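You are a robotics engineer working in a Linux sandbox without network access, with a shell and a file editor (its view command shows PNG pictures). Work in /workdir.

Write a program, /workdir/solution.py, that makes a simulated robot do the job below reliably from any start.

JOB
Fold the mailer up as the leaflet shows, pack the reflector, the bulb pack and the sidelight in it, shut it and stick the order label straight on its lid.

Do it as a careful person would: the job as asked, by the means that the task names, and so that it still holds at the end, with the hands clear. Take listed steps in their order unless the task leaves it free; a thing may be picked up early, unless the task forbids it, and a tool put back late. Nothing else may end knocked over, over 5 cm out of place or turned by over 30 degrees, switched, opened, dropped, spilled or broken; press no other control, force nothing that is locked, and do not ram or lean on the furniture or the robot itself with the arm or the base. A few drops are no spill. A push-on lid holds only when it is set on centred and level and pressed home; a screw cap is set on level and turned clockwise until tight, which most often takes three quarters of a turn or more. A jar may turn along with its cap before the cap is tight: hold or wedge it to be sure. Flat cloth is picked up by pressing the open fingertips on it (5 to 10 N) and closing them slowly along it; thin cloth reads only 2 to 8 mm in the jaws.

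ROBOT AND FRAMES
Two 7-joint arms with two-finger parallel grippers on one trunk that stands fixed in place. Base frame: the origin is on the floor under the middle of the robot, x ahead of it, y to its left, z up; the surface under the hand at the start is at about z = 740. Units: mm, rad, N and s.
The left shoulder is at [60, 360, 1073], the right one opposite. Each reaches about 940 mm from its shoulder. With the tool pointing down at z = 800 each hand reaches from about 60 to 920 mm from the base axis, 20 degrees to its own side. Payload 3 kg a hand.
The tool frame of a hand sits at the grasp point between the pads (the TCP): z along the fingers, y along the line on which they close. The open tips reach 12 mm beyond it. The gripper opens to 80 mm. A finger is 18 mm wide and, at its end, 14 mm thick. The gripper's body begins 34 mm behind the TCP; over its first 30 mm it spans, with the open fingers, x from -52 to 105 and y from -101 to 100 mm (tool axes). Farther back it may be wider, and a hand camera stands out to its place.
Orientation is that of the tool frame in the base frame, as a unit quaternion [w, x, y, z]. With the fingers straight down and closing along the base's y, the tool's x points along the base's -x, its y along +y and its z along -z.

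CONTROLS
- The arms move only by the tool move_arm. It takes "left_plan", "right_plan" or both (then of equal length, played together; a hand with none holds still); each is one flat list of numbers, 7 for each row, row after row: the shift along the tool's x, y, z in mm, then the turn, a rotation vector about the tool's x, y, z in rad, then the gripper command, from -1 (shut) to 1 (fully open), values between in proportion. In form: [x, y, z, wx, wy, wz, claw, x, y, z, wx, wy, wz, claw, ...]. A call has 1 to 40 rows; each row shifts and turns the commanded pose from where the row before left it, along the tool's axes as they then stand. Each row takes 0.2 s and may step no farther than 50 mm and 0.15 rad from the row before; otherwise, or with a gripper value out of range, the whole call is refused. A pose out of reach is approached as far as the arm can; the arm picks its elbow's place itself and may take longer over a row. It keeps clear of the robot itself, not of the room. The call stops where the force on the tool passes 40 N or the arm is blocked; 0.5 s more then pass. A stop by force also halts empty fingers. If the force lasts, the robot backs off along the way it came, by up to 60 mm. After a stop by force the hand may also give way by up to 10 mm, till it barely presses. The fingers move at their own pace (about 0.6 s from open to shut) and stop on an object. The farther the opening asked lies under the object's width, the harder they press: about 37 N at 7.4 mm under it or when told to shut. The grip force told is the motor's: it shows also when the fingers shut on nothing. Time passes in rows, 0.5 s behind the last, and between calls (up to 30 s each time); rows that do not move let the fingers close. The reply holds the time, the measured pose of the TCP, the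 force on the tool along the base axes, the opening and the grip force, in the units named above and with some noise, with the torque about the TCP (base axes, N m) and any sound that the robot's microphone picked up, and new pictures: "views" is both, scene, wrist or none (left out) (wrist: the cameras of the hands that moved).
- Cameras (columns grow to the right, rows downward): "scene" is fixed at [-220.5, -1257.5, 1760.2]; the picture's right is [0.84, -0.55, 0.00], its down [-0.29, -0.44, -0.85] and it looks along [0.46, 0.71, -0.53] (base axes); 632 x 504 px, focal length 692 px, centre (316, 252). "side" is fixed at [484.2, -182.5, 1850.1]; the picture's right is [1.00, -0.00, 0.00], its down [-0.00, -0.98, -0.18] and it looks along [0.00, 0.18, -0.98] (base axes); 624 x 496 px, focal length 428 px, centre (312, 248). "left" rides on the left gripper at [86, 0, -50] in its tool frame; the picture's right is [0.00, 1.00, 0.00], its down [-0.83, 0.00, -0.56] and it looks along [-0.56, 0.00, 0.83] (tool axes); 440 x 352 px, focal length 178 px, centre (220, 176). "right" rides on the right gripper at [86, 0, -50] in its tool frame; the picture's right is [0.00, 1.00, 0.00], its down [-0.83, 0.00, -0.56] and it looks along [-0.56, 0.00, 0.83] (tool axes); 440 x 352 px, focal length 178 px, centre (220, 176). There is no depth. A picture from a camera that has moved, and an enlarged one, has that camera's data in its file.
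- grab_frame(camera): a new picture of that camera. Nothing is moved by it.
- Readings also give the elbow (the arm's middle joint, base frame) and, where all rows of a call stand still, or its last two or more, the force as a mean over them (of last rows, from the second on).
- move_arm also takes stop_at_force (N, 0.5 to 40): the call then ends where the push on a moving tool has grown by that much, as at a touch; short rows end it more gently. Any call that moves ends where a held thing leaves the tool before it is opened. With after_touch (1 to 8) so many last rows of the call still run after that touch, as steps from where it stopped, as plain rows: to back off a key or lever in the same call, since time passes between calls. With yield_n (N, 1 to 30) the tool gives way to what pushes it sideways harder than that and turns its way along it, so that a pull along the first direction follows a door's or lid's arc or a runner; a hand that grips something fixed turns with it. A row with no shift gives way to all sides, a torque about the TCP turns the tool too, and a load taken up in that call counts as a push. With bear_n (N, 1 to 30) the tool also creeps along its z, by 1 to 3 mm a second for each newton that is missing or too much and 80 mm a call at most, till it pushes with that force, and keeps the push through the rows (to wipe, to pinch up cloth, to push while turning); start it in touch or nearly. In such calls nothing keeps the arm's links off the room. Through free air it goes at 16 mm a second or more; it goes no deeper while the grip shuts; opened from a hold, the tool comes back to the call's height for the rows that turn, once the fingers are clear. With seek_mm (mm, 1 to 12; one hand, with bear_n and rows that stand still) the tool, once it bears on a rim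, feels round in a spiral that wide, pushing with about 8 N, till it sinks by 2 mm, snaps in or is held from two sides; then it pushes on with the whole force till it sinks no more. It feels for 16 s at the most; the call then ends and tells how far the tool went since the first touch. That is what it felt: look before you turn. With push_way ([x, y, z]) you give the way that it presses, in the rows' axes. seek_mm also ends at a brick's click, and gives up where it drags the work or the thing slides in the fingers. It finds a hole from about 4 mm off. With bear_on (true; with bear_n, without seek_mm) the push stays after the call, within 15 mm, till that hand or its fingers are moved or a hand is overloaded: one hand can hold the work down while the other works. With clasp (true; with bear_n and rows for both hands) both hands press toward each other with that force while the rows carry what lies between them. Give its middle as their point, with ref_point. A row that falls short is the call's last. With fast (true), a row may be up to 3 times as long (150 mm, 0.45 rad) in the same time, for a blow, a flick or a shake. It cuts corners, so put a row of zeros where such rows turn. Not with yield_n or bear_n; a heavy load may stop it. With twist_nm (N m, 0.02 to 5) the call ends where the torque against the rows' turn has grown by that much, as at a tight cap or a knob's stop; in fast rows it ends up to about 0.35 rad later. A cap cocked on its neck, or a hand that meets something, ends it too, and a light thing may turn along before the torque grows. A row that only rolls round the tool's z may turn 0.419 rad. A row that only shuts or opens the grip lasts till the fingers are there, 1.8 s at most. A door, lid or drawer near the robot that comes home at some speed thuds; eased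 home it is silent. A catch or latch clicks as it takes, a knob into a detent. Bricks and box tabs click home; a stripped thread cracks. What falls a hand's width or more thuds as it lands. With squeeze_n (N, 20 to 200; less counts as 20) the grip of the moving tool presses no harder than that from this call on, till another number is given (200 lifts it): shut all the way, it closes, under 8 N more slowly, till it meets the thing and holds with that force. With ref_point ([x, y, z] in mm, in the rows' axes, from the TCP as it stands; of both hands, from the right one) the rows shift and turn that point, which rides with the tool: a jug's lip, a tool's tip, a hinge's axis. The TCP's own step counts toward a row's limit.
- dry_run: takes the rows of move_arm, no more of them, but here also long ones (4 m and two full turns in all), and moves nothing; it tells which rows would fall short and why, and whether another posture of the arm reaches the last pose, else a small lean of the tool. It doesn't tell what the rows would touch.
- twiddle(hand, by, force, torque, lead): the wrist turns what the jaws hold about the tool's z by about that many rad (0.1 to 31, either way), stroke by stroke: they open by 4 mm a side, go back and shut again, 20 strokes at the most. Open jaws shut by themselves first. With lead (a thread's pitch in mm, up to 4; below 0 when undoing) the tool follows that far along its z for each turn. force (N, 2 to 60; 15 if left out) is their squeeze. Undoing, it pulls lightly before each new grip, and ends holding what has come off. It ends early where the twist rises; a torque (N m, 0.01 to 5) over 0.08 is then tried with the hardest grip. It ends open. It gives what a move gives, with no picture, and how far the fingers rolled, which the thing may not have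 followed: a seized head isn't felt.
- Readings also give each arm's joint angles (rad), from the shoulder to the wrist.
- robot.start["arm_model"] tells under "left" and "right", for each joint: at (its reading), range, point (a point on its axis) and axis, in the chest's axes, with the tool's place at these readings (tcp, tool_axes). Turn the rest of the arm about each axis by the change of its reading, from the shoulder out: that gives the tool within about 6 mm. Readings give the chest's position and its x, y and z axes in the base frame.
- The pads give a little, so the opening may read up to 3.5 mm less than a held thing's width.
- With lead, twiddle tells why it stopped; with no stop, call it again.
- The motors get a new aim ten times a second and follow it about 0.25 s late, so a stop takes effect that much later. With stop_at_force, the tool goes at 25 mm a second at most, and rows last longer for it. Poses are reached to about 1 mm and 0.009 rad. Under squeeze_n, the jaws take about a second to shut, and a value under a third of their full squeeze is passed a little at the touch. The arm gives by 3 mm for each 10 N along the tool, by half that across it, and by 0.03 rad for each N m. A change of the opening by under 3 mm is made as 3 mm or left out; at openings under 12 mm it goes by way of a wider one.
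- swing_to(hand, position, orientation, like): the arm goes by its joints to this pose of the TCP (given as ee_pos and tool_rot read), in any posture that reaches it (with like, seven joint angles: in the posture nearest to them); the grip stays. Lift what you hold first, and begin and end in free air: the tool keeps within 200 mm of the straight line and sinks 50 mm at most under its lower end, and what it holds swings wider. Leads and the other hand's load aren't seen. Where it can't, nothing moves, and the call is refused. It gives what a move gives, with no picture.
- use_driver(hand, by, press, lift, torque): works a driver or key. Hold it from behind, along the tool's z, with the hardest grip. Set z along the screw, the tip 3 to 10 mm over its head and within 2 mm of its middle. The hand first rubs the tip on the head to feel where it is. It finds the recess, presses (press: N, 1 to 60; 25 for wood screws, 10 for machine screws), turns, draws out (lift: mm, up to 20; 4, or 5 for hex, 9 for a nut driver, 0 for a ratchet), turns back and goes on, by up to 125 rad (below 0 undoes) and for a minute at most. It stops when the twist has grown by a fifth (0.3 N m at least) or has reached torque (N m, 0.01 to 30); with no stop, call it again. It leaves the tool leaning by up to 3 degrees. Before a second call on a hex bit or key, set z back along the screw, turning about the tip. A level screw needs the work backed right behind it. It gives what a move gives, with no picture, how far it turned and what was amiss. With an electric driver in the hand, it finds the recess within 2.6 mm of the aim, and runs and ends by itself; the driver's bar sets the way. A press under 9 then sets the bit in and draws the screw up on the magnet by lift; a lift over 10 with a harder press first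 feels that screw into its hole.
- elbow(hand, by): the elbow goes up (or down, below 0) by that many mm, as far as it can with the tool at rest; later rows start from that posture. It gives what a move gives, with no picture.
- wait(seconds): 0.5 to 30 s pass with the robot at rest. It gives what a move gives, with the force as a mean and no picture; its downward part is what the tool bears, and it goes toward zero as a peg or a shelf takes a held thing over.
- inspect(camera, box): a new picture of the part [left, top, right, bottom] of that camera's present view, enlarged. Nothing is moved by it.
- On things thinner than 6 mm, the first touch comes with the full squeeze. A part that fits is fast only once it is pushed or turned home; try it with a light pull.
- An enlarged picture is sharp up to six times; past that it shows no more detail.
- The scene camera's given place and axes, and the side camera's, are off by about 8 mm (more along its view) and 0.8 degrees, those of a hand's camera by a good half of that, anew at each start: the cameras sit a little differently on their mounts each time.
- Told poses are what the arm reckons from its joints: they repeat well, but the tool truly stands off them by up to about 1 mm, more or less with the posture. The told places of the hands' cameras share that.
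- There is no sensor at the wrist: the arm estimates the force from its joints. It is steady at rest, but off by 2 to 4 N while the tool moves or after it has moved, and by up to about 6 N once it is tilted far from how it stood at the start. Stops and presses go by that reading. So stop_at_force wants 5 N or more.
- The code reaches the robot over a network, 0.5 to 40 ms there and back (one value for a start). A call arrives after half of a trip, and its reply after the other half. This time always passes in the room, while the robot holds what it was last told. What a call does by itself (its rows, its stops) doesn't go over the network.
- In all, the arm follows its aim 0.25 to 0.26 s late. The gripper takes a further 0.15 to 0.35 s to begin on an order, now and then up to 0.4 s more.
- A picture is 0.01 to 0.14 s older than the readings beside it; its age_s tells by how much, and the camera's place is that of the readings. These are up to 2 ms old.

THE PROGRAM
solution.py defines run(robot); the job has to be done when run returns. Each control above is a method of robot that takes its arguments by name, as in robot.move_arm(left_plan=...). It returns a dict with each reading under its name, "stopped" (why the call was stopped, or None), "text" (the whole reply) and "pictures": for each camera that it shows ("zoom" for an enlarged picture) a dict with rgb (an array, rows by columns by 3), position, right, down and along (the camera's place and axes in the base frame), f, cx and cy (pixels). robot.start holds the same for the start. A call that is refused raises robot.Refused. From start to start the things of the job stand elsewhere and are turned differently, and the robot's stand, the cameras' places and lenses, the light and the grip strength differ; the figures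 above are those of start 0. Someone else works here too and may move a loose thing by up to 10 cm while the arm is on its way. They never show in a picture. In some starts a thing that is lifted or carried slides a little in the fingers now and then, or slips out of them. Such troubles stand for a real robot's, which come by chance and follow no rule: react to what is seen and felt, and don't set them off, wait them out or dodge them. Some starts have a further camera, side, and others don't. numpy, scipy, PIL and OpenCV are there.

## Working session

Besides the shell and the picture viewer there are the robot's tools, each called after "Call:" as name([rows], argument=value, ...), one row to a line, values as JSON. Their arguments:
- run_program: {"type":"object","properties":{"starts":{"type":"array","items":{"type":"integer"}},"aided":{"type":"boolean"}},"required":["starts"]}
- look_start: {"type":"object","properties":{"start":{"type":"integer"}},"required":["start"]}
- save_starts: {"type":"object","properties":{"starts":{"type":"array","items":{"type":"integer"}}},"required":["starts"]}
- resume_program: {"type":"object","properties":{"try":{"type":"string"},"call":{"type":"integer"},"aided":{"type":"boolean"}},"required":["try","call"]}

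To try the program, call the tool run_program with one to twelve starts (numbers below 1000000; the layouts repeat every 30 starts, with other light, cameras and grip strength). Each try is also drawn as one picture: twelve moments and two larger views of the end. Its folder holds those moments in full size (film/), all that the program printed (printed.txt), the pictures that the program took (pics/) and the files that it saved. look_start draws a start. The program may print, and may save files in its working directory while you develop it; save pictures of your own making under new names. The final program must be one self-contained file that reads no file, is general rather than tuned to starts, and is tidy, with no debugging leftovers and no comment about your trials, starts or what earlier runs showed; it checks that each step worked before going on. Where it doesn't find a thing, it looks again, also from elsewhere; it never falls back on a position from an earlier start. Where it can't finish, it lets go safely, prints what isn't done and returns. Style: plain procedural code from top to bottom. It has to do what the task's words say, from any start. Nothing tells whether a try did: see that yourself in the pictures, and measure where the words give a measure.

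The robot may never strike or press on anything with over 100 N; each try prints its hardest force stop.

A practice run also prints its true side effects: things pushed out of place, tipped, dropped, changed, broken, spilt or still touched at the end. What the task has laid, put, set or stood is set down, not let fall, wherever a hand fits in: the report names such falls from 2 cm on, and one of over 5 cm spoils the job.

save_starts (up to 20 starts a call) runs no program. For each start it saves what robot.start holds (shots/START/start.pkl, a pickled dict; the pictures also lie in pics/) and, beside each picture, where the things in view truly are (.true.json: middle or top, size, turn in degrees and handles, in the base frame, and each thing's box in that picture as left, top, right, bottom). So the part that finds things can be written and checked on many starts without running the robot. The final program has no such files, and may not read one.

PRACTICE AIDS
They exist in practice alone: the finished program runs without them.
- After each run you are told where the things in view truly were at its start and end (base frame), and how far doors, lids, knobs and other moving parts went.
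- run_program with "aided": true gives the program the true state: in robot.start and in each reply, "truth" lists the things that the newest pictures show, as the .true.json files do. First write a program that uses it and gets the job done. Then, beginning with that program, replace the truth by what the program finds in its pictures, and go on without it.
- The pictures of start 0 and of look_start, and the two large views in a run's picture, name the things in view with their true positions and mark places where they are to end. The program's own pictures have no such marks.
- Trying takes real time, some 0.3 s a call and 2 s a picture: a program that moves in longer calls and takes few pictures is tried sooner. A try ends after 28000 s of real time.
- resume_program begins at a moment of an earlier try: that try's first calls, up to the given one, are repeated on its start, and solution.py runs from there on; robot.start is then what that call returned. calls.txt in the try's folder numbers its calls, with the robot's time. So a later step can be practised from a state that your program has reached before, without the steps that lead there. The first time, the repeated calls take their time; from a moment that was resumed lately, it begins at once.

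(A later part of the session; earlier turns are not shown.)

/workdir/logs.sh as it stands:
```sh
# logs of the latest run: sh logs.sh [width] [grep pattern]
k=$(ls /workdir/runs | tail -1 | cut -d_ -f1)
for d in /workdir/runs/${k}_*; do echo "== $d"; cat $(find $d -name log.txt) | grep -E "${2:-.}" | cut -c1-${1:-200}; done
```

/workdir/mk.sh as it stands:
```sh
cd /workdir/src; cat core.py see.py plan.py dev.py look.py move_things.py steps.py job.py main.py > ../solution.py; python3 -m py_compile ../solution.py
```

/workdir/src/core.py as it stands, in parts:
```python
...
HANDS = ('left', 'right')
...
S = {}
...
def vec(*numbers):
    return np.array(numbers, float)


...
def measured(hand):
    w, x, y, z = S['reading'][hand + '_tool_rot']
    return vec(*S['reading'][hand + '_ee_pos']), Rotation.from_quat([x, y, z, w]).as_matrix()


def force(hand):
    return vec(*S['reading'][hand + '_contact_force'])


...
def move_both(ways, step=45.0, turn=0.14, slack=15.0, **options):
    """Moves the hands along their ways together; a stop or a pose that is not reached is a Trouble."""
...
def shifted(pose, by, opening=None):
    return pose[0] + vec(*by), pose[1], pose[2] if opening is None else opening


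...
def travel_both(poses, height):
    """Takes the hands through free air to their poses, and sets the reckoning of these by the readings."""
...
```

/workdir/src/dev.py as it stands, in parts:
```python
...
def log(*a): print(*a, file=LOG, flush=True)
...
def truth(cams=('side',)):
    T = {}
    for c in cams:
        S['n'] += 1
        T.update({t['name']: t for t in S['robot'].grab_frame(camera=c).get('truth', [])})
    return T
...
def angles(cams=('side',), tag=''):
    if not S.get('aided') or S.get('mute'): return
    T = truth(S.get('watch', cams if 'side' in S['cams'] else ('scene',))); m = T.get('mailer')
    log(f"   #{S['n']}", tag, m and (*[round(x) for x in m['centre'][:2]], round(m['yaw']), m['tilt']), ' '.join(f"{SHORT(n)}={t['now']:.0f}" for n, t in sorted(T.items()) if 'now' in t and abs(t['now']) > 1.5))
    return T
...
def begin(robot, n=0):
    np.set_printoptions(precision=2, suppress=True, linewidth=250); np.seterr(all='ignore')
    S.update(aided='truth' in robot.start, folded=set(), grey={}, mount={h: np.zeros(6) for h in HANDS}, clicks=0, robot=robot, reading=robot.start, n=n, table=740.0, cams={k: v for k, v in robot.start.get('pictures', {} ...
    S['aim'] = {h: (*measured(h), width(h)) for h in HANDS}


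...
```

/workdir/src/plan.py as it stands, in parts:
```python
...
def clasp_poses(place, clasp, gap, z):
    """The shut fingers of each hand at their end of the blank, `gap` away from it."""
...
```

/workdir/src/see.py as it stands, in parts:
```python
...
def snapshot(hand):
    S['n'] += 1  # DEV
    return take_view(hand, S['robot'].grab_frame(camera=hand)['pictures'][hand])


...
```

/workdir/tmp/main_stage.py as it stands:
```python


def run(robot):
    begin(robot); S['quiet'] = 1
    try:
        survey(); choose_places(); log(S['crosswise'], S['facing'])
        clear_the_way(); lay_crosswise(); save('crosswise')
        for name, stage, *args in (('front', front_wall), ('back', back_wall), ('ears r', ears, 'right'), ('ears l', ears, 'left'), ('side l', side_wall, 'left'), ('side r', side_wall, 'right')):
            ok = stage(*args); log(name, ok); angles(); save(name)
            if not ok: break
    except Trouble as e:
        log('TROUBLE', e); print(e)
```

```bash
cd /workdir && for r in 001 002 003 004 005; do echo "== $r"; sed -n '/^def run/,$p' runs/${r}_*/solution.py | cut -c1-190 | head -24; head -16 runs/${r}_*/printed.txt | cut -c1-170; done 2>/dev/null | head -130
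```

```text
== 001
== 002
def run(robot):
    print(robot.start.keys())
    print(robot.start['text'])
    print(robot.start.get('arm_model'))
    print(robot.start.get('truth'))
    print([m for m in dir(robot)])
    for cam,box in [('scene',[365,115,525,255]),('scene',[380,120,455,190]),('scene',[440,135,520,215]),('scene',[365,165,440,235]),('scene',[430,185,505,255]),('side',[460,110,624,320]),('s
        r=robot.inspect(camera=cam,box=box)
        print(r['text'], r['pictures'].keys(), r['pictures']['zoom']['rgb'].shape)
dict_keys(['stopped', 'text', 't', 'left_ee_pos', 'left_tool_rot', 'left_contact_force', 'left_wrist_torque', 'left_width', 'left_grip_force', 'left_joint angles', 'left_
t: 0.0
left_ee_pos: [621.5, 237.6, 988.3]
left_tool_rot: [0.0, 0.001, 1.0, 0.0]
left_contact_force: [0.0, 0.0, 0.0]
left_wrist_torque: [0.0, 0.0, 0.0]
left_width: 79.9
left_grip_force: 0.0
left_joint angles: [0.129, 0.171, 0.087, 2.073, -0.019, 0.897, 0.227]
left_elbow: [193.0, 335.0, 1370.0]
right_ee_pos: [471.0, -226.9, 1070.1]
right_tool_rot: [-0.001, 0.001, 1.0, 0.0]
right_contact_force: [0.0, 0.0, 0.0]
right_wrist_torque: [0.0, 0.0, 0.0]
right_width: 79.9
right_grip_force: 0.1
== 003
def run(robot):
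    s=robot.start
    def go(h,p,R,g=1,**k):
        nonlocal s
        s=robot.move_arm(**{h+'_plan':rows_to(np.array(s[h+'_ee_pos']),q2R(s[h+'_tool_rot']),np.array(p,float),R,g)},**k)
        print(s['text'])
    go('left',[450,400,1050],DOWN)
    # camera straight down over the blank
    Rc=Ry(0.595)@DOWN
    print(Rc@np.array([-.5626,0,.8267]))
    cam=np.array([640,-70,1010.])
    go('right',cam-Rc@np.array([86,0,-50]),Rc,views='both')
    for box in [[110,88,220,176],[220,88,330,176],[110,176,220,264],[220,176,330,264],[0,0,220,176],[220,0,440,176],[80,0,360,224]]:
        robot.inspect(camera='right',box=box)
    # leaflet
    Rc=Rz(0.1)@Ry(-0.2)@DOWN
    cam=np.array([800,-60,1090.])
    go('right',cam-Rc@np.array([86,0,-50]),Rc,views='both')
    for box in [[80,60,360,284],[80,60,220,172],[220,60,360,172],[80,172,220,284],[220,172,360,284]]:
        robot.inspect(camera='right',box=box)
t: 1.8
left_ee_pos: [450.1, 399.5, 1048.9]
left_tool_rot: [0.002, 0.001, 1.0, -0.002]
left_contact_force: [-1.9, -0.9, 0.4]
left_wrist_torque: [0.24, -0.51, -0.15]
left_width: 79.9
left_grip_force: 0.1
left_joint angles: [-0.021, -0.457, -0.079, 2.595, -0.037, 1.0, -0.073]
left_elbow: [-6.0, 365.1, 1393.2]
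right_ee_pos: [471.3, -227.0, 1069.8]
right_tool_rot: [-0.001, 0.001, 1.0, 0.0]
right_contact_force: [-1.2, -1.4, -0.8]
right_wrist_torque: [0.15, -0.14, 0.0]
right_width: 79.9
right_grip_force: 0.0
right_joint angles: [0.173, -0.347, 0.131, 2.44, 0.052, 1.047, 0.272]
== 004
def run(robot):
    s=robot.start
    def go(h,p,R,g=1,**k):
        nonlocal s
        s=robot.move_arm(**{h+'_plan':rows_to(np.array(s[h+'_ee_pos']),q2R(s[h+'_tool_rot']),np.array(p,float),R,g)+[0,0,0,0,0,0,g]*2},**k)
        print([l for l in s['text'].split('\n') if 'reach' in l or 'short' in l], s[h+'_ee_pos'])
    P=np.array([450,100,950.])
    go('left',P,DOWN,-1)
    # right camera looks along +y at the left hand
    Rc=look_R([0,1,0],(0,0,1))
    go('right',[450,-300,1000],DOWN)
    go('right',[450,-300,1000],Rz(np.pi/2)@DOWN)
    go('right',P+[0,-330,15]-Rc@np.array([86,0,-50]),Rc,views='wrist')
    c=s['pictures']['right']
    zoom_at(robot,'right',c,P+[0,0,60],130); zoom_at(robot,'right',c,P+[0,0,15],50)
    go('left',P,Rz(np.pi/2)@DOWN,0)
    zoom_at(robot,'right',c,P+[0,0,60],130); zoom_at(robot,'right',c,P+[0,0,15],50)
    go('left',P,Rz(np.pi/2)@DOWN,-1)
    zoom_at(robot,'right',c,P+[0,0,15],50)
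    go('left',[450,400,1000],DOWN,1)
    Rc=look_R([1,0,-0.6],(0,0,1))
    go('right',[450,-200,1000],DOWN)
    go('right',np.array([560,-150,1020])-Rc@np.array([86,0,-50]),Rc,views='both')
[] [449.8, 100.2, 950.3]
[] [449.8, -300.0, 999.9]
[] [450.3, -299.9, 999.4]
['right hand out of reach, approached as far as the arm can: row 11 (row 11: joint 5, 7 at its end (1 is at the shoulder); short by 8.0 mm and 0.14 rad)'] [450.5, -231.1,
[] [450.4, 100.0, 949.8]
[] [450.2, 99.9, 949.8]
[] [449.4, 400.3, 1001.8]
['right hand out of reach, approached as far as the arm can: row 12 (row 12: joint 5, 6 at its end (1 is at the shoulder); short by 2.0 mm and 0.052 rad)'] [450.0, -211.0
['right hand out of reach, approached as far as the arm can: row 15 (row 15: joint 2, 7 at its end (1 is at the shoulder); short by 11.0 mm and 0.14 rad)'] [577.4, -162.5
== 005
def run(robot):
    s=robot.start
    def go(h,p,R,g=1,**k):
        nonlocal s
        s=robot.move_arm(**{h+'_plan':rows_to(np.array(s[h+'_ee_pos']),q2R(s[h+'_tool_rot']),np.array(p,float),R,g)+[0,0,0,0,0,0,g]*4},**k)
        print([l for l in s['text'].split('\n') if 'reach' in l or 'short' in l], s[h+'_ee_pos'],s[h+'_tool_rot'])
    c=s['pictures']['scene']
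    P=np.array([480,-450,1100.])
    d=P-np.array(c['position']); d/=np.linalg.norm(d)
    z=np.array([0,0,-1.]); z-=d*(z@d); z/=np.linalg.norm(z)
    R=np.array([-d,np.cross(z,-d),z]).T
    go('right',P,R,-1)
    zoom_at(robot,'scene',c,P-z*70,130); zoom_at(robot,'scene',c,P-z*15,50)
    go('right',P,R,1)
    zoom_at(robot,'scene',c,P-z*15,70)
    go('right',P,R@Rz(np.pi/2),-1)
    zoom_at(robot,'scene',c,P-z*70,130); zoom_at(robot,'scene',c,P-z*15,50)
    go('right',P,R@Rz(np.pi/2),-1,views='wrist')
    print(R)
[] [480.3, -449.5, 1100.4] [-0.247, -0.401, 0.875, -0.112]
[] [480.3, -450.1, 1099.2] [-0.251, -0.397, 0.876, -0.113]
[] [480.0, -449.6, 1101.2] [-0.093, 0.336, 0.902, -0.257]
[] [480.0, -449.6, 1099.6] [-0.093, 0.336, 0.902, -0.257]
[[-5.57531314e-01 -7.55380346e-01 -3.44324507e-01]
 [-6.42693128e-01  6.55286604e-01 -3.96919400e-01]
 [ 5.25456351e-01 -2.77555756e-17 -8.50820559e-01]]
```

```bash
cd /workdir && cp src/main.py tmp/main_stage.py && cat > src/main.py <<'EOF'


def run(robot):
    begin(robot, 50); S['quiet'] = 0
    S['mailer'] = place = vec(402.2, -63.6, -112.2)
    clasp = (((-131.5, 78), (131.5, 78)), ((90, 0), (90, 0)))
    S['aim'] = clasp_poses(place, clasp, 7, 10)
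    def poses(place, z, gap=-15):
        return clasp_poses(place, clasp, gap, z)
    def stroke(a, b, z, n, gap=-15):
        move_both({h: [poses(a + (b - a) * t, z, gap)[h] for t in np.linspace(0, 1, n + 1)[1:]] for h in HANDS}); S['mailer'] = b; angles()
    try:
        move_both({h: [poses(place, 10, -8)[h], poses(place, 1.5, -8)[h]] for h in HANDS}, step=2.5)
        b = vec(430, -69, -70)
        stroke(place, b, 1.5, 10, -8)
        stroke(b, place, 0.5, 10, -8)
        stroke(place, b, 2.3, 10, -8)
        stroke(b, place, 1.5, 20, -8)
    except Trouble as e:
        log('TROUBLE', e); print(e)
EOF
sh mk.sh
```

```text
(no output)
```

Call:
resume_program(try="054_start9", call=50, aided=true)

```text
start 9: the program ran to its end; ended at 82 s after 2 calls; force stops 2, the hardest at 40 N; side effects: sp mailer right back ear is still touched; picture: runs/055_start9/film.png
truly, at the start (base frame, mm): mailer middle [402.0, -63.0, 741.0], turned -112.0 degrees; reflector middle [281.0, 283.0, 748.0], turned -68.0 degrees; mailer inside top [406.0, -64.0, 743.0], turned -112.0 degrees; bulb pack middle [515.0, 328.0, 748.0], turned -128.0 degrees; sidelight middle [400.0, 285.0, 748.0], turned 153.0 degrees; order label middle [424.0, -430.0, 816.0], turned -84.0 degrees; mailer lid middle [554.0, -126.0, 741.0], turned to -0.0 degrees (shut 90.0, open 0.0); mailer back wall middle [479.0, -95.0, 741.0], turned to -0.0 degrees (shut 90.0, open 0.0); mailer right lid wing middle [516.0, -218.0, 741.0], turned to 0.0 degrees (shut 90.0, open 0.0); mailer right back ear middle [436.0, -193.0, 741.0], turned to 0.0 degrees (shut 90.0, open 0.0); mailer tuck flap middle [626.0, -155.0, 741.0], turned to -0.0 degrees (shut 90.0, open 0.0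); mailer left lid wing middle [592.0, -33.0, 741.0], turned to 0.0 degrees (shut 90.0, open 0.0); mailer left back ear middle [518.0, 5.0, 741.0], turned to 0.0 degrees (shut 90.0, open 0.0); mailer right outer wall middle [356.0, -174.0, 741.0], turned to -0.0 degrees (shut 90.0, open 0.0); mailer right wall top middle [343.0, -206.0, 741.0], turned to -0.0 degrees (shut 90.0, open 0.0); mailer left inner wall middle [474.0, 112.0, 741.0], turned to -0.0 degrees (shut 90.0, open 0.0)
truly, at the end (base frame, mm): mailer middle [403.0, -61.0, 742.0], turned -111.0 degrees; reflector middle [394.0, 404.0, 748.0], turned 180.0 degrees; mailer inside top [406.0, -62.0, 743.0], turned -111.0 degrees; bulb pack middle [575.0, 360.0, 748.0], turned -180.0 degrees; sidelight middle [400.0, 285.0, 748.0], turned 153.0 degrees; order label middle [424.0, -430.0, 816.0], turned -84.0 degrees; mailer left back ear middle [518.0, 9.0, 741.0], turned to -0.1 degrees (shut 90.0, open 0.0); mailer right back ear middle [439.0, -191.0, 742.0], turned to 0.0 degrees (shut 90.0, open 0.0); mailer left outer wall middle [446.0, 51.0, 742.0], turned to 0.0 degrees (shut 90.0, open 0.0); mailer left wall top middle [459.0, 83.0, 742.0], turned to 0.0 degrees (shut 90.0, open 0.0); mailer right wall top middle [346.0, -205.0, 742.0], turned to -0.0 degrees (shut 90.0, open 0.0); mailer right outer wall middle [359.0, -172.0, 742.0], turned to 0.1 degrees (shut 90.0, open 0.0); mailer right lid wing middle [519.0, -214.0, 742.0], turned to 0.0 degrees (shut 90.0, open 0.0); mailer left inner wall middle [472.0, 115.0, 742.0], turned to 0.0 degrees (shut 90.0, open 0.0); mailer left lid wing middle [592.0, -28.0, 742.0], turned to 0.0 degrees (shut 90.0, open 0.0); mailer right inner wall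 middle [333.0, -236.0, 742.0], turned to -0.0 degrees (shut 90.0, open 0.0)
truly, parts that move: mailer lid turns from 90 (shut) to 0 (open) degrees: -0 at the start, -0 to -0 on the way, -0 at the end; mailer back wall turns from 90 (shut) to 0 (open) degrees: -0 at the start, -0 to -0 on the way, -0 at the end; mailer right lid wing turns from 90 (shut) to 0 (open) degrees: 0 at the start, 0 to 0 on the way, 0 at the end; mailer right back ear turns from 90 (shut) to 0 (open) degrees: 0 at the start, -0.1 to 0 on the way, 0 at the end; mailer tuck flap turns from 90 (shut) to 0 (open) degrees: -0 at the start, -0 to -0 on the way, -0 at the end; mailer left lid wing turns from 90 (shut) to 0 (open) degrees: 0 at the start, 0 to 0 on the way, 0 at the end; mailer left back ear turns from 90 (shut) to 0 (open) degrees: 0 at the start, -0.1 to 0 on the way, -0.1 at the end; mailer right outer wall turns from 90 (shut) to 0 (open) degrees: -0 at the start, -0 to 0.1 on the way, 0.1 at the end
the arm was stopped: stopped in row 3 (right hand): the force on the tool passed its limit at 40 N (the readings are from after the stop); the commanded pose is now the measured one
```

```bash
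cd /workdir && sh logs.sh 200 | head -40
```

```text
== /workdir/runs/055_start9
#51 t82 l p -135 78 3 e -2.1 -0.0 -1.6 F 2 -2 4 w0 
#51 t82 r p 137 78 3 e -0.4 -0.0 -1.6 F 2 -2 4 w0 
#52 t82 l p -139 73 3 e -13.5 -18.3 -1.9 F -1 -6 8 w0 stopped in row 3 (right hand): the force on the tool passed its limit at 40
#52 t82 r p 134 85 4 e -18.9 29.8 -2.2 F -0 -3 -2 w10 stopped in row 3 (right hand): the force on the tool passed its limit at 40
TROUBLE the arm was stopped: stopped in row 3 (right hand): the force on the tool passed its limit at 40 N (the readings are from after the stop); the commanded pose is now the measured one
```

```bash
cd /workdir && grep -B3 -A3 "stopped in" runs/054_start9/log.txt | head -12 | cut -c1-200; cat > src/main.py <<'EOF'


def run(robot):
    begin(robot, 50); S['quiet'] = 0
    S['mailer'] = place = vec(402.2, -63.6, -112.2)
    clasp = (((-131.5, 78), (131.5, 78)), ((90, 0), (90, 0)))
    S['aim'] = clasp_poses(place, clasp, 7, 10)
    def poses(place, z, gap=-15):
        return clasp_poses(place, clasp, gap, z)
    def stroke(a, b, z, n, gap=-15):
        S['mailer'] = b
        move_both({h: [poses(a + (b - a) * t, z, gap)[h] for t in np.linspace(0, 1, n + 1)[1:]] for h in HANDS}); angles()
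        log(S['reading']['left_joint angles'], S['reading']['right_joint angles'])
    try:
        b = vec(430, -69, -70)
        log('air'); stroke(place, b, 10, 10, -8); stroke(b, place, 10, 10, -8)
        move_both({h: [poses(place, 10, -8)[h], poses(place, 1.5, -8)[h]] for h in HANDS}, step=2.5)
        log('slow')
        for k in range(4):
            stroke(place + (b - place) * k / 20, place + (b - place) * (k + 1) / 20, 1.5, 4, -8)
        stroke(place + (b - place) * 0.2, b, 1.5, 30, -8)
        stroke(b, place, 1.5, 20, -8)
    except Trouble as e:
        log('TROUBLE', e); print(e)
EOF
sh mk.sh
```

```text
    drift#35 r [ 0.8  0.1 -0.1] [2. 2. 2.]
    drift#36 l [-1.2  0.5 -0.1] [-2.  0. -6.]
  reflector#38 [350.7 179.8  -0.1] [ 1.7 -0.2 -0.1] 1.0
#40 t62 l p -204 -147 9 e 0.6 -0.6 -0.7 F 1 -0 4 w31 stopped in row 1 (left hand): the force on the tool passed its limit at 40 
   width 31.4
   in hand#43 reflector [-6.1 -0.2 -0.5] 0.74 31.4
#44 t68 l p -428 -192 8 e -0.2 -0.8 0.0 F 2 -2 9 w31 
--
stroke (((-131.5, 78), (131.5, 78)), ((90, 0), (90, 0))) [ 402.  -64. -112.] [430. -69. -45.]
    drift#50 l [ 0.2  2.  -0.8] [ 2. -0. -2.]
    drift#50 r [-0.1  0.2  0.5] [-1.  4. -2.]
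#52 t82 l p -148 73 2 e -0.8 -17.7 -0.5 F -2 -1 -1 w0 stopped in row 3 (right hand): the force on the tool passed its limit at 40
```

Call:
resume_program(try="054_start9", call=50, aided=true)

```text
start 9: the program ran to its end; ended at 93 s after 14 calls; force stops 1, the hardest at 40 N; side effects: sp mailer right back ear is still touched; sp mailer left back ear is still touched; picture: runs/056_start9/film.png
truly, at the start (base frame, mm): mailer middle [402.0, -63.0, 741.0], turned -112.0 degrees; reflector middle [281.0, 283.0, 748.0], turned -68.0 degrees; mailer inside top [406.0, -64.0, 743.0], turned -112.0 degrees; bulb pack middle [515.0, 328.0, 748.0], turned -128.0 degrees; sidelight middle [400.0, 285.0, 748.0], turned 153.0 degrees; order label middle [424.0, -430.0, 816.0], turned -84.0 degrees; mailer lid middle [554.0, -126.0, 741.0], turned to -0.0 degrees (shut 90.0, open 0.0); mailer back wall middle [479.0, -95.0, 741.0], turned to -0.0 degrees (shut 90.0, open 0.0); mailer right lid wing middle [516.0, -218.0, 741.0], turned to 0.0 degrees (shut 90.0, open 0.0); mailer right back ear middle [436.0, -193.0, 741.0], turned to 0.0 degrees (shut 90.0, open 0.0); mailer tuck flap middle [626.0, -155.0, 741.0], turned to -0.0 degrees (shut 90.0, open 0.0); mailer left lid wing middle [592.0, -33.0, 741.0], turned to 0.0 degrees (shut 90.0, open 0.0); mailer left back ear middle [518.0, 5.0, 741.0], turned to 0.0 degrees (shut 90.0, open 0.0); mailer right outer wall middle [356.0, -174.0, 741.0], turned to -0.0 degrees (shut 90.0, open 0.0); mailer right wall top middle [343.0, -206.0, 741.0], turned to -0.0 degrees (shut 90.0, open 0.0); mailer left inner wall middle [474.0, 112.0, 741.0], turned to -0.0 degrees (shut 90.0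, open 0.0)
truly, at the end (base frame, mm): mailer middle [408.0, -63.0, 742.0], turned -102.0 degrees; reflector middle [394.0, 404.0, 748.0], turned 180.0 degrees; mailer inside top [412.0, -64.0, 743.0], turned -102.0 degrees; bulb pack middle [575.0, 360.0, 748.0], turned -180.0 degrees; sidelight middle [400.0, 285.0, 748.0], turned 153.0 degrees; order label middle [424.0, -430.0, 816.0], turned -84.0 degrees; mailer right back ear middle [465.0, -185.0, 741.0], turned to -0.0 degrees (shut 90.0, open 0.0); mailer left back ear middle [510.0, 25.0, 741.0], turned to -0.0 degrees (shut 90.0, open 0.0); mailer left wall top middle [440.0, 88.0, 742.0], turned to 0.0 degrees (shut 90.0, open 0.0); mailer left outer wall middle [433.0, 54.0, 742.0], turned to 0.0 degrees (shut 90.0, open 0.0); mailer right lid wing middle [548.0, -195.0, 742.0], turned to 0.0 degrees (shut 90.0, open 0.0); mailer left inner wall middle [448.0, 122.0, 742.0], turned to 0.0 degrees (shut 90.0, open 0.0); mailer right outer wall middle [383.0, -180.0, 742.0], turned to 0.0 degrees (shut 90.0, open 0.0); mailer right wall top middle [376.0, -215.0, 742.0], turned to -0.0 degrees (shut 90.0, open 0.0); mailer left lid wing middle [590.0, 0.0, 742.0], turned to 0.0 degrees (shut 90.0, open 0.0); mailer right inner wall middle [369.0, -248.0, 742.0], turned to -0.0 degrees (shut 90.0, open 0.0)
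truly, parts that move: mailer lid turns from 90 (shut) to 0 (open) degrees: -0 at the start, -0 to -0 on the way, -0 at the end; mailer back wall turns from 90 (shut) to 0 (open) degrees: -0 at the start, -0 to -0 on the way, -0 at the end; mailer right lid wing turns from 90 (shut) to 0 (open) degrees: 0 at the start, 0 to 0 on the way, 0 at the end; mailer right back ear turns from 90 (shut) to 0 (open) degrees: 0 at the start, -0.1 to 0 on the way, -0 at the end; mailer tuck flap turns from 90 (shut) to 0 (open) degrees: -0 at the start, -0 to -0 on the way, -0 at the end; mailer left lid wing turns from 90 (shut) to 0 (open) degrees: 0 at the start, 0 to 0 on the way, 0 at the end; mailer left back ear turns from 90 (shut) to 0 (open) degrees: 0 at the start, 0 to 0 on the way, -0 at the end; mailer right outer wall turns from 90 (shut) to 0 (open) degrees: -0 at the start, -0 to -0 on the way, 0 at the end
the arm was stopped: stopped in row 10 (right hand): the force on the tool passed its limit at 40 N (the readings are from after the stop); the commanded pose is now the measured one
```

```bash
cd /workdir && sh logs.sh 200 | head -50
```

```text
== /workdir/runs/056_start9
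air
#51 t81 l p -136 76 11 e -1.3 1.6 -0.8 F 0 -1 -0 w0 
#51 t81 r p 138 77 9 e -1.0 0.5 0.9 F 1 -1 -0 w0 
   #52  (402, -63, -112, 0) 
[0.099, 0.518, 0.407, 2.386, -0.63, 0.328, 1.407] [0.726, 0.567, -0.304, 2.25, 0.44, 0.384, -0.29]
#53 t84 l p -135 77 11 e -1.9 0.5 -0.8 F 1 -2 0 w0 
#53 t84 r p 138 79 9 e -0.6 -0.7 1.0 F 1 -0 -1 w0 
   #54  (402, -63, -112, 0) 
[0.024, 0.717, 0.548, 2.066, -0.705, 0.552, 0.698] [0.833, 0.382, -0.298, 2.658, 0.764, 0.154, 0.19]
#55 t86 l p -134 78 3 e -2.5 0.4 -1.8 F 2 -2 3 w0 
#55 t86 r p 138 79 3 e -0.8 -0.7 -1.7 F 3 -1 7 w0 
slow
#56 t87 l p -135 78 3 e -1.9 0.2 -1.5 F 3 -0 3 w0 
#56 t87 r p 138 76 3 e -1.3 1.7 -1.3 F 4 -7 11 w0 
   #57  (403, -62, -111, 0) 
[0.035, 0.724, 0.524, 2.077, -0.716, 0.52, 0.733] [0.815, 0.407, -0.288, 2.634, 0.749, 0.166, 0.159]
#58 t88 l p -135 78 3 e -1.7 0.1 -1.8 F 3 2 3 w0 
#58 t88 r p 138 77 3 e -0.8 1.0 -1.5 F 4 -6 5 w0 
   #59  (405, -63, -109, 0) 
[0.031, 0.714, 0.52, 2.093, -0.702, 0.513, 0.761] [0.803, 0.415, -0.288, 2.615, 0.73, 0.173, 0.131]
#60 t90 l p -135 78 3 e -1.9 -0.2 -1.6 F 4 1 2 w0 
#60 t90 r p 137 77 3 e -0.3 1.1 -1.6 F 0 -4 4 w0 
   #61  (406, -63, -108, 0) 
[0.019, 0.709, 0.525, 2.108, -0.719, 0.503, 0.805] [0.785, 0.422, -0.284, 2.595, 0.714, 0.183, 0.099]
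#62 t91 l p -135 78 3 e -1.5 0.4 -1.7 F 4 1 4 w0 
#62 t91 r p 138 77 3 e -0.6 1.2 -1.5 F 3 -7 6 w0 
   #63  (407, -63, -106, 0) 
[0.023, 0.696, 0.513, 2.128, -0.717, 0.489, 0.841] [0.784, 0.431, -0.291, 2.578, 0.689, 0.192, 0.08]
#64 t93 l p -99 113 3 e -5.4 -1.9 -1.7 F -2 -1 3 w0 stopped in row 10 (right hand): the force on the tool passed its limit at 4
#64 t93 r p 150 -3 4 e -0.9 9.2 -2.1 F 1 -1 -0 w10 stopped in row 10 (right hand): the force on the tool passed its limit at 4
TROUBLE the arm was stopped: stopped in row 10 (right hand): the force on the tool passed its limit at 40 N (the readings are from after the stop); the commanded pose is now the measured one
```

```bash
cd /workdir && cat > src/main.py <<'EOF'


def run(robot):
    begin(robot, 50); S['quiet'] = 1; S['mute'] = 1
    S['mailer'] = place = vec(402.2, -63.6, -112.2)
    clasp = (((-131.5, 78), (131.5, 78)), ((90, 0), (90, 0)))
    S['aim'] = clasp_poses(place, clasp, 7, 10)
    global note
    note = lambda h: None
    def look():
        move_both({h: [shifted(S['aim'][h], (0, 0, 12))] for h in HANDS})
        m = truth(('side', 'left')).get('mailer')
        v = [snapshot(h) for h in HANDS]
        S['mailer'] = vec(*m['centre'][:2], m['yaw'])
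    for z, gap, n in ((1.0, 2, 6), (1.5, 2, 6), (2.2, 2, 6), (1.0, 0, 6), (1.5, 0, 6), (2.2, 0, 6), (0.5, 2, 6), (1.5, 0, 18), (1.5, -1.5, 6)):
        out = []
        for k in range(4):
            look(); a = S['mailer']; b = vec(425, -69, -80) if a[2] < -95 else place
            travel_both(clasp_poses(a, clasp, 7, 8), 20)
            try:
                move_both({h: [clasp_poses(a, clasp, 6, z)[h], clasp_poses(a, clasp, gap, z)[h]] for h in HANDS}, step=2.5)
                zs = [round(measured(h)[0][2] - 752, 1) for h in HANDS]; F = [force(h).round().tolist() for h in HANDS]
                move_both({h: [clasp_poses(a + (b - a) * t, clasp, gap, z)[h] for t in np.linspace(0, 1, n + 1)[1:]] for h in HANDS})
                out.append(f'ok{zs}')
                move_both({h: [clasp_poses(b, clasp, 6, z)[h]] for h in HANDS})
            except Trouble as e:
                out.append(f'{str(e)[32:46]}{zs}{F}')
        log(z, gap, n, *out)
EOF
sh mk.sh
```

```text
(no output)
```

Call:
resume_program(try="054_start9", call=50, aided=true)

```text
start 9: the program crashed; ended at 225 s after 218 calls; force stops 9, the hardest at 40 N; side effects: none; picture: runs/057_start9/film.png
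truly, at the start (base frame, mm): mailer middle [402.0, -63.0, 741.0], turned -112.0 degrees; reflector middle [281.0, 283.0, 748.0], turned -68.0 degrees; mailer inside top [406.0, -64.0, 743.0], turned -112.0 degrees; bulb pack middle [515.0, 328.0, 748.0], turned -128.0 degrees; sidelight middle [400.0, 285.0, 748.0], turned 153.0 degrees; order label middle [424.0, -430.0, 816.0], turned -84.0 degrees; mailer lid middle [554.0, -126.0, 741.0], turned to -0.0 degrees (shut 90.0, open 0.0); mailer back wall middle [479.0, -95.0, 741.0], turned to -0.0 degrees (shut 90.0, open 0.0); mailer right lid wing middle [516.0, -218.0, 741.0], turned to 0.0 degrees (shut 90.0, open 0.0); mailer right back ear middle [436.0, -193.0, 741.0], turned to 0.0 degrees (shut 90.0, open 0.0); mailer tuck flap middle [626.0, -155.0, 741.0], turned to -0.0 degrees (shut 90.0, open 0.0); mailer left lid wing middle [592.0, -33.0, 741.0], turned to 0.0 degrees (shut 90.0, open 0.0); mailer left back ear middle [518.0, 5.0, 741.0], turned to 0.0 degrees (shut 90.0, open 0.0); mailer right outer wall middle [356.0, -174.0, 741.0], turned to -0.0 degrees (shut 90.0, open 0.0); mailer right wall top middle [343.0, -206.0, 741.0], turned to -0.0 degrees (shut 90.0, open 0.0); mailer left inner wall middle [474.0, 112.0, 741.0], turned to -0.0 degrees (shut 90.0, open 0.0)
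truly, at the end (base frame, mm): mailer middle [407.0, -60.0, 742.0], turned -110.0 degrees; reflector middle [394.0, 404.0, 748.0], turned 180.0 degrees; mailer inside top [410.0, -61.0, 743.0], turned -110.0 degrees; bulb pack middle [575.0, 360.0, 748.0], turned -180.0 degrees; sidelight middle [400.0, 285.0, 748.0], turned 153.0 degrees; order label middle [424.0, -430.0, 816.0], turned -84.0 degrees; mailer right back ear middle [447.0, -189.0, 742.0], turned to -0.0 degrees (shut 90.0, open 0.0); mailer left back ear middle [520.0, 13.0, 742.0], turned to 0.8 degrees (shut 90.0, open 0.0); mailer left wall top middle [459.0, 86.0, 742.0], turned to 0.4 degrees (shut 90.0, open 0.0); mailer left outer wall middle [447.0, 53.0, 742.0], turned to 0.0 degrees (shut 90.0, open 0.0); mailer left inner wall middle [471.0, 117.0, 742.0], turned to -0.0 degrees (shut 90.0, open 0.0); mailer right wall top middle [354.0, -206.0, 742.0], turned to 0.3 degrees (shut 90.0, open 0.0); mailer right outer wall middle [366.0, -173.0, 742.0], turned to 0.0 degrees (shut 90.0, open 0.0); mailer right lid wing middle [527.0, -210.0, 742.0], turned to 0.1 degrees (shut 90.0, open 0.0); mailer right inner wall middle [343.0, -238.0, 742.0], turned to 0.0 degrees (shut 90.0, open 0.0); mailer left lid wing middle [595.0, -22.0, 742.0], turned to 0.1 degrees (shut 90.0, open 0.0)
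truly, parts that move: mailer lid turns from 90 (shut) to 0 (open) degrees: -0 at the start, -0 to -0 on the way, 0 at the end; mailer back wall turns from 90 (shut) to 0 (open) degrees: -0 at the start, -0 to -0 on the way, -0 at the end; mailer right lid wing turns from 90 (shut) to 0 (open) degrees: 0 at the start, 0 to 0.1 on the way, 0.1 at the end; mailer right back ear turns from 90 (shut) to 0 (open) degrees: 0 at the start, -0.2 to 2.7 on the way, -0 at the end; mailer tuck flap turns from 90 (shut) to 0 (open) degrees: -0 at the start, -0 to -0 on the way, -0 at the end; mailer left lid wing turns from 90 (shut) to 0 (open) degrees: 0 at the start, 0 to 0.1 on the way, 0.1 at the end; mailer left back ear turns from 90 (shut) to 0 (open) degrees: 0 at the start, 0 to 2.9 on the way, 0.8 at the end; mailer right outer wall turns from 90 (shut) to 0 (open) degrees: -0 at the start, -0.2 to -0 on the way, 0 at the end
Traceback (most recent call last):
  File "solution.py", line 1241, in run
    look(); a = S['mailer']; b = vec(425, -69, -80) if a[2] < -95 else place
    ~~~~^^
  File "solution.py", line 1234, in look
    move_both({h: [shifted(S['aim'][h], (0, 0, 12))] for h in HANDS})
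    ~~~~~~~~~^^^^^^^^^^^^^^^^^^^^^^^^^^^^^^^^^^^^^^^^^^^^^^^^^^^^^^^^
  File "solution.py", line 122, in move_both
    raise Trouble('the arm was stopped: ' + (stop or 'a pose is out of reach'))
<run_path>.Trouble: the arm was stopped: stopped in row 1 (right hand): the force on the tool passed its limit at 40 N (the readings are from after the stop); the commanded pose is now the measured one
```

```bash
cd /workdir && sh logs.sh 400 | sed 's/np.float64//g; s/[()]//g; s/\.0\b//g' | head -50
```

```text
== /workdir/runs/057_start9
1 2 6 row 6 right h[1, 1.4][[-3, -1, -1], [1, -3, -3]] row 6 right h[0.8, 1][[-1, 0, 0], [-1, 2, -1]] ok[1.2, 0.7] row 3 right h[0.6, 0.9][[0, 0, -1], [-0, 0, -1]]
1.5 2 6 ok[1.1, 1.6] ok[1.6, 1.7] ok[1.5, 2.2] ok[1.4, 1.5]
2.2 2 6 ok[1.9, 2.4] ok[2.1, 1.9] ok[1.9, 1.8] ok[2.5, 2.3]
1 0 6 ok[0.7, 0.7] ok[0.8, 0.6] row 6 right h[1.1, 1][[1, 1, -0], [-1, -1, -3]] ok[0.6, 0.9]
1.5 0 6 row 3 right h[1.4, 0.9][[0, 2, 1], [-2, -2, -2]] row 4 right h[1.2, 1.5][[-0, 1, -0], [-2, -1, -3]] row 6 right h[1.5, 1.1][[-0, 3, -1], [-2, -2, -1]] ok[1.4, 1.7]
2.2 0 6 ok[2.2, 2.3] ok[1.4, 1.9] ok[1.7, 2.1] ok[2, 2.3]
```

```bash
cd /workdir && cat > src/main.py <<'EOF'


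def run(robot):
    begin(robot, 50); S['quiet'] = 1; S['mute'] = 1
    S['mailer'] = place = vec(402.2, -63.6, -112.2)
    clasp = (((-131.5, 78), (131.5, 78)), ((90, 0), (90, 0)))
    S['aim'] = clasp_poses(place, clasp, 7, 10)
    global note
    note = lambda h: None
    def tryit(tag, ways, **k):
        try:
            move_both(ways, **k); return True
        except Trouble as e:
            log(tag, S['n'], str(e)[20:60], [(measured(h)[0] - vec(0, 0, 752)).round(1).tolist() for h in HANDS], [force(h).tolist() for h in HANDS]); log(S['reading']['text'][-600:] if tag == 'x' else '')
    b = vec(425, -69, -80)
    for k in range(2):
        tryit('air lift', {h: [clasp_poses(place, clasp, 7, z)[h] for z in (22, 22, 10, 10) * 10] for h in HANDS})
        tryit('air stroke', {h: [clasp_poses(place + (b - place) * t, clasp, 7, 10)[h] for t in list(np.linspace(0, 1, 7)) + list(np.linspace(1, 0, 7))] * 2 for h in HANDS})
    log('tracking')
    for n in (6, 12, 24):
        tryit('air', {h: [clasp_poses(place, clasp, 7, 10)[h]] for h in HANDS})
        out = []
        for t in np.linspace(0, 1, n + 1)[1:7]:
            tryit('air', {h: [clasp_poses(place + (b - place) * t, clasp, 7, 10)[h]] for h in HANDS}); out.append([round(float(measured(h)[0][2] - 762), 1) for h in HANDS])
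        log(n, out)
    log('table touch and slide, right hand')
    tryit('air', {h: [clasp_poses(place, clasp, 7, 10)[h]] for h in HANDS})
    base = clasp_poses(place, clasp, 16, 0)['right']
    for z in (3, 2, 1.5, 1, 0.5, 0, -1):
        tryit('down', {'right': [shifted(base, (0, 0, 4)), shifted(base, (0, 0, z))]}, step=2.5)
        f = force('right').round(1).tolist(); zz = round(float(measured('right')[0][2] - 752), 1)
        ok = [tryit('slide', {'right': [shifted(base, (dx, dy, z)), shifted(base, (0, 0, z))]}, step=10) for dx, dy in ((30, -12), (0, -30), (30, -12))]
        log(z, zz, f, ok)
EOF
sh mk.sh
```

```text
(no output)
```

Call:
resume_program(try="054_start9", call=50, aided=false)

```text
start 9: the program ran to its end; ended at 171 s after 54 calls; force stops 8, the hardest at 40 N; side effects: none; picture: runs/058_start9/film.png
truly, at the start (base frame, mm): mailer middle [402.0, -63.0, 741.0], turned -112.0 degrees; reflector middle [281.0, 283.0, 748.0], turned -68.0 degrees; mailer inside top [406.0, -64.0, 743.0], turned -112.0 degrees; bulb pack middle [515.0, 328.0, 748.0], turned -128.0 degrees; sidelight middle [400.0, 285.0, 748.0], turned 153.0 degrees; order label middle [424.0, -430.0, 816.0], turned -84.0 degrees; mailer lid middle [554.0, -126.0, 741.0], turned to -0.0 degrees (shut 90.0, open 0.0); mailer back wall middle [479.0, -95.0, 741.0], turned to -0.0 degrees (shut 90.0, open 0.0); mailer right lid wing middle [516.0, -218.0, 741.0], turned to 0.0 degrees (shut 90.0, open 0.0); mailer right back ear middle [436.0, -193.0, 741.0], turned to 0.0 degrees (shut 90.0, open 0.0); mailer tuck flap middle [626.0, -155.0, 741.0], turned to -0.0 degrees (shut 90.0, open 0.0); mailer left lid wing middle [592.0,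 -33.0, 741.0], turned to 0.0 degrees (shut 90.0, open 0.0); mailer left back ear middle [518.0, 5.0, 741.0], turned to 0.0 degrees (shut 90.0, open 0.0); mailer right outer wall middle [356.0, -174.0, 741.0], turned to -0.0 degrees (shut 90.0, open 0.0); mailer right wall top middle [343.0, -206.0, 741.0], turned to -0.0 degrees (shut 90.0, open 0.0); mailer left inner wall middle [474.0, 112.0, 741.0], turned to -0.0 degrees (shut 90.0, open 0.0)
truly, at the end (base frame, mm): mailer middle [402.0, -63.0, 741.0], turned -112.0 degrees; reflector middle [394.0, 404.0, 748.0], turned 180.0 degrees; mailer inside top [406.0, -64.0, 743.0], turned -112.0 degrees; bulb pack middle [575.0, 360.0, 748.0], turned -180.0 degrees; sidelight middle [400.0, 285.0, 748.0], turned 153.0 degrees; order label middle [424.0, -430.0, 816.0], turned -84.0 degrees; mailer left back ear middle [518.0, 5.0, 741.0], turned to 0.0 degrees (shut 90.0, open 0.0); mailer right back ear middle [436.0, -193.0, 741.0], turned to 0.0 degrees (shut 90.0, open 0.0); mailer left wall top middle [461.0, 80.0, 741.0], turned to -0.0 degrees (shut 90.0, open 0.0); mailer left outer wall middle [448.0, 48.0, 741.0], turned to -0.0 degrees (shut 90.0, open 0.0); mailer left inner wall middle [474.0, 112.0, 741.0], turned to -0.0 degrees (shut 90.0, open 0.0); mailer right wall top middle [343.0, -206.0, 741.0], turned to -0.0 degrees (shut 90.0, open 0.0); mailer right inner wall middle [330.0, -238.0, 741.0], turned to -0.0 degrees (shut 90.0, open 0.0); mailer right lid wing middle [516.0, -218.0, 741.0], turned to 0.0 degrees (shut 90.0, open 0.0); mailer left lid wing middle [592.0, -33.0, 741.0], turned to 0.0 degrees (shut 90.0, open 0.0); mailer right outer wall middle [356.0, -174.0, 741.0], turned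 to -0.0 degrees (shut 90.0, open 0.0)
truly, parts that move: mailer lid turns from 90 (shut) to 0 (open) degrees: -0 at the start, -0 to -0 on the way, -0 at the end; mailer back wall turns from 90 (shut) to 0 (open) degrees: -0 at the start, -0 to -0 on the way, -0 at the end; mailer right lid wing turns from 90 (shut) to 0 (open) degrees: 0 at the start, 0 to 0 on the way, 0 at the end; mailer right back ear turns from 90 (shut) to 0 (open) degrees: 0 at the start, 0 to 0 on the way, 0 at the end; mailer tuck flap turns from 90 (shut) to 0 (open) degrees: -0 at the start, -0 to -0 on the way, -0 at the end; mailer left lid wing turns from 90 (shut) to 0 (open) degrees: 0 at the start, 0 to 0 on the way, 0 at the end; mailer left back ear turns from 90 (shut) to 0 (open) degrees: 0 at the start, 0 to 0 on the way, 0 at the end; mailer right outer wall turns from 90 (shut) to 0 (open) degrees: -0 at the start, -0 to -0 on the way, -0 at the end
```

```bash
cd /workdir && sh logs.sh 300 | grep . | head -50
```

```text
== /workdir/runs/058_start9
tracking
6 [[0.3, -0.1], [0.2, -0.7], [1.0, -0.9], [0.6, -1.1], [0.5, -1.3], [0.6, -0.8]]
12 [[0.9, -0.9], [0.8, -1.0], [0.8, -1.2], [0.1, -0.8], [0.2, -0.9], [0.1, -1.2]]
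24 [[1.1, -0.6], [1.0, -0.7], [0.5, -0.6], [0.5, -0.6], [0.4, -0.7], [0.6, -0.8]]
table touch and slide, right hand
3 2.0 [-3.6, 1.0, -1.4] [True, True, True]
2 1.8 [0.3, -1.1, -0.8] [True, True, True]
1.5 0.9 [-1.5, 1.3, -1.4] [True, True, True]
slide 92  stopped in row 3 (right hand): the forc [[531.1, 45.9, 10.4], [418.4, -244.4, 0.7]] [[-1.6, 0.1, -0.6], [-1.9, 1.1, -2.3]]
1 0.8 [-0.4, 0.6, -0.4] [True, True, None]
slide 94  stopped in row 4 (right hand): the forc [[531.2, 45.9, 10.3], [425.8, -247.5, 0.8]] [[-0.9, -0.7, -0.1], [-2.0, 1.3, -1.1]]
slide 96  stopped in row 3 (right hand): the forc [[531.2, 45.9, 10.3], [419.8, -244.4, 0.9]] [[-0.4, -1.2, -0.1], [-1.6, 0.4, -1.7]]
0.5 1.0 [-0.6, 0.7, -0.7] [None, True, None]
slide 98  stopped in row 2 (right hand): the forc [[531.2, 45.9, 10.3], [416.8, -243.1, 0.8]] [[-1.1, -1.6, 0.6], [-1.3, -0.7, -1.2]]
slide 99  stopped in row 3 (right hand): the forc [[531.2, 45.9, 10.3], [414.8, -256.4, 0.6]] [[-0.2, -1.6, 0.2], [-1.3, -0.4, -1.2]]
0 0.5 [-0.8, 1.2, 1.1] [None, None, True]
slide 102  stopped in row 2 (right hand): the forc [[531.2, 46.0, 10.3], [416.1, -243.2, 0.4]] [[-1.7, -1.4, 0.7], [-0.7, -0.6, -1.5]]
slide 103  stopped in row 3 (right hand): the forc [[531.2, 45.8, 10.3], [415.0, -255.5, 0.5]] [[-1.6, -2.0, -0.3], [-2.9, 2.3, -0.5]]
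slide 104  stopped in row 3 (right hand): the forc [[531.2, 46.1, 10.4], [424.4, -254.1, 0.4]] [[-2.7, -2.2, 0.7], [0.6, 2.2, -0.5]]
-1 0.4 [-3.4, -1.3, 4.9] [None, None, None]
```

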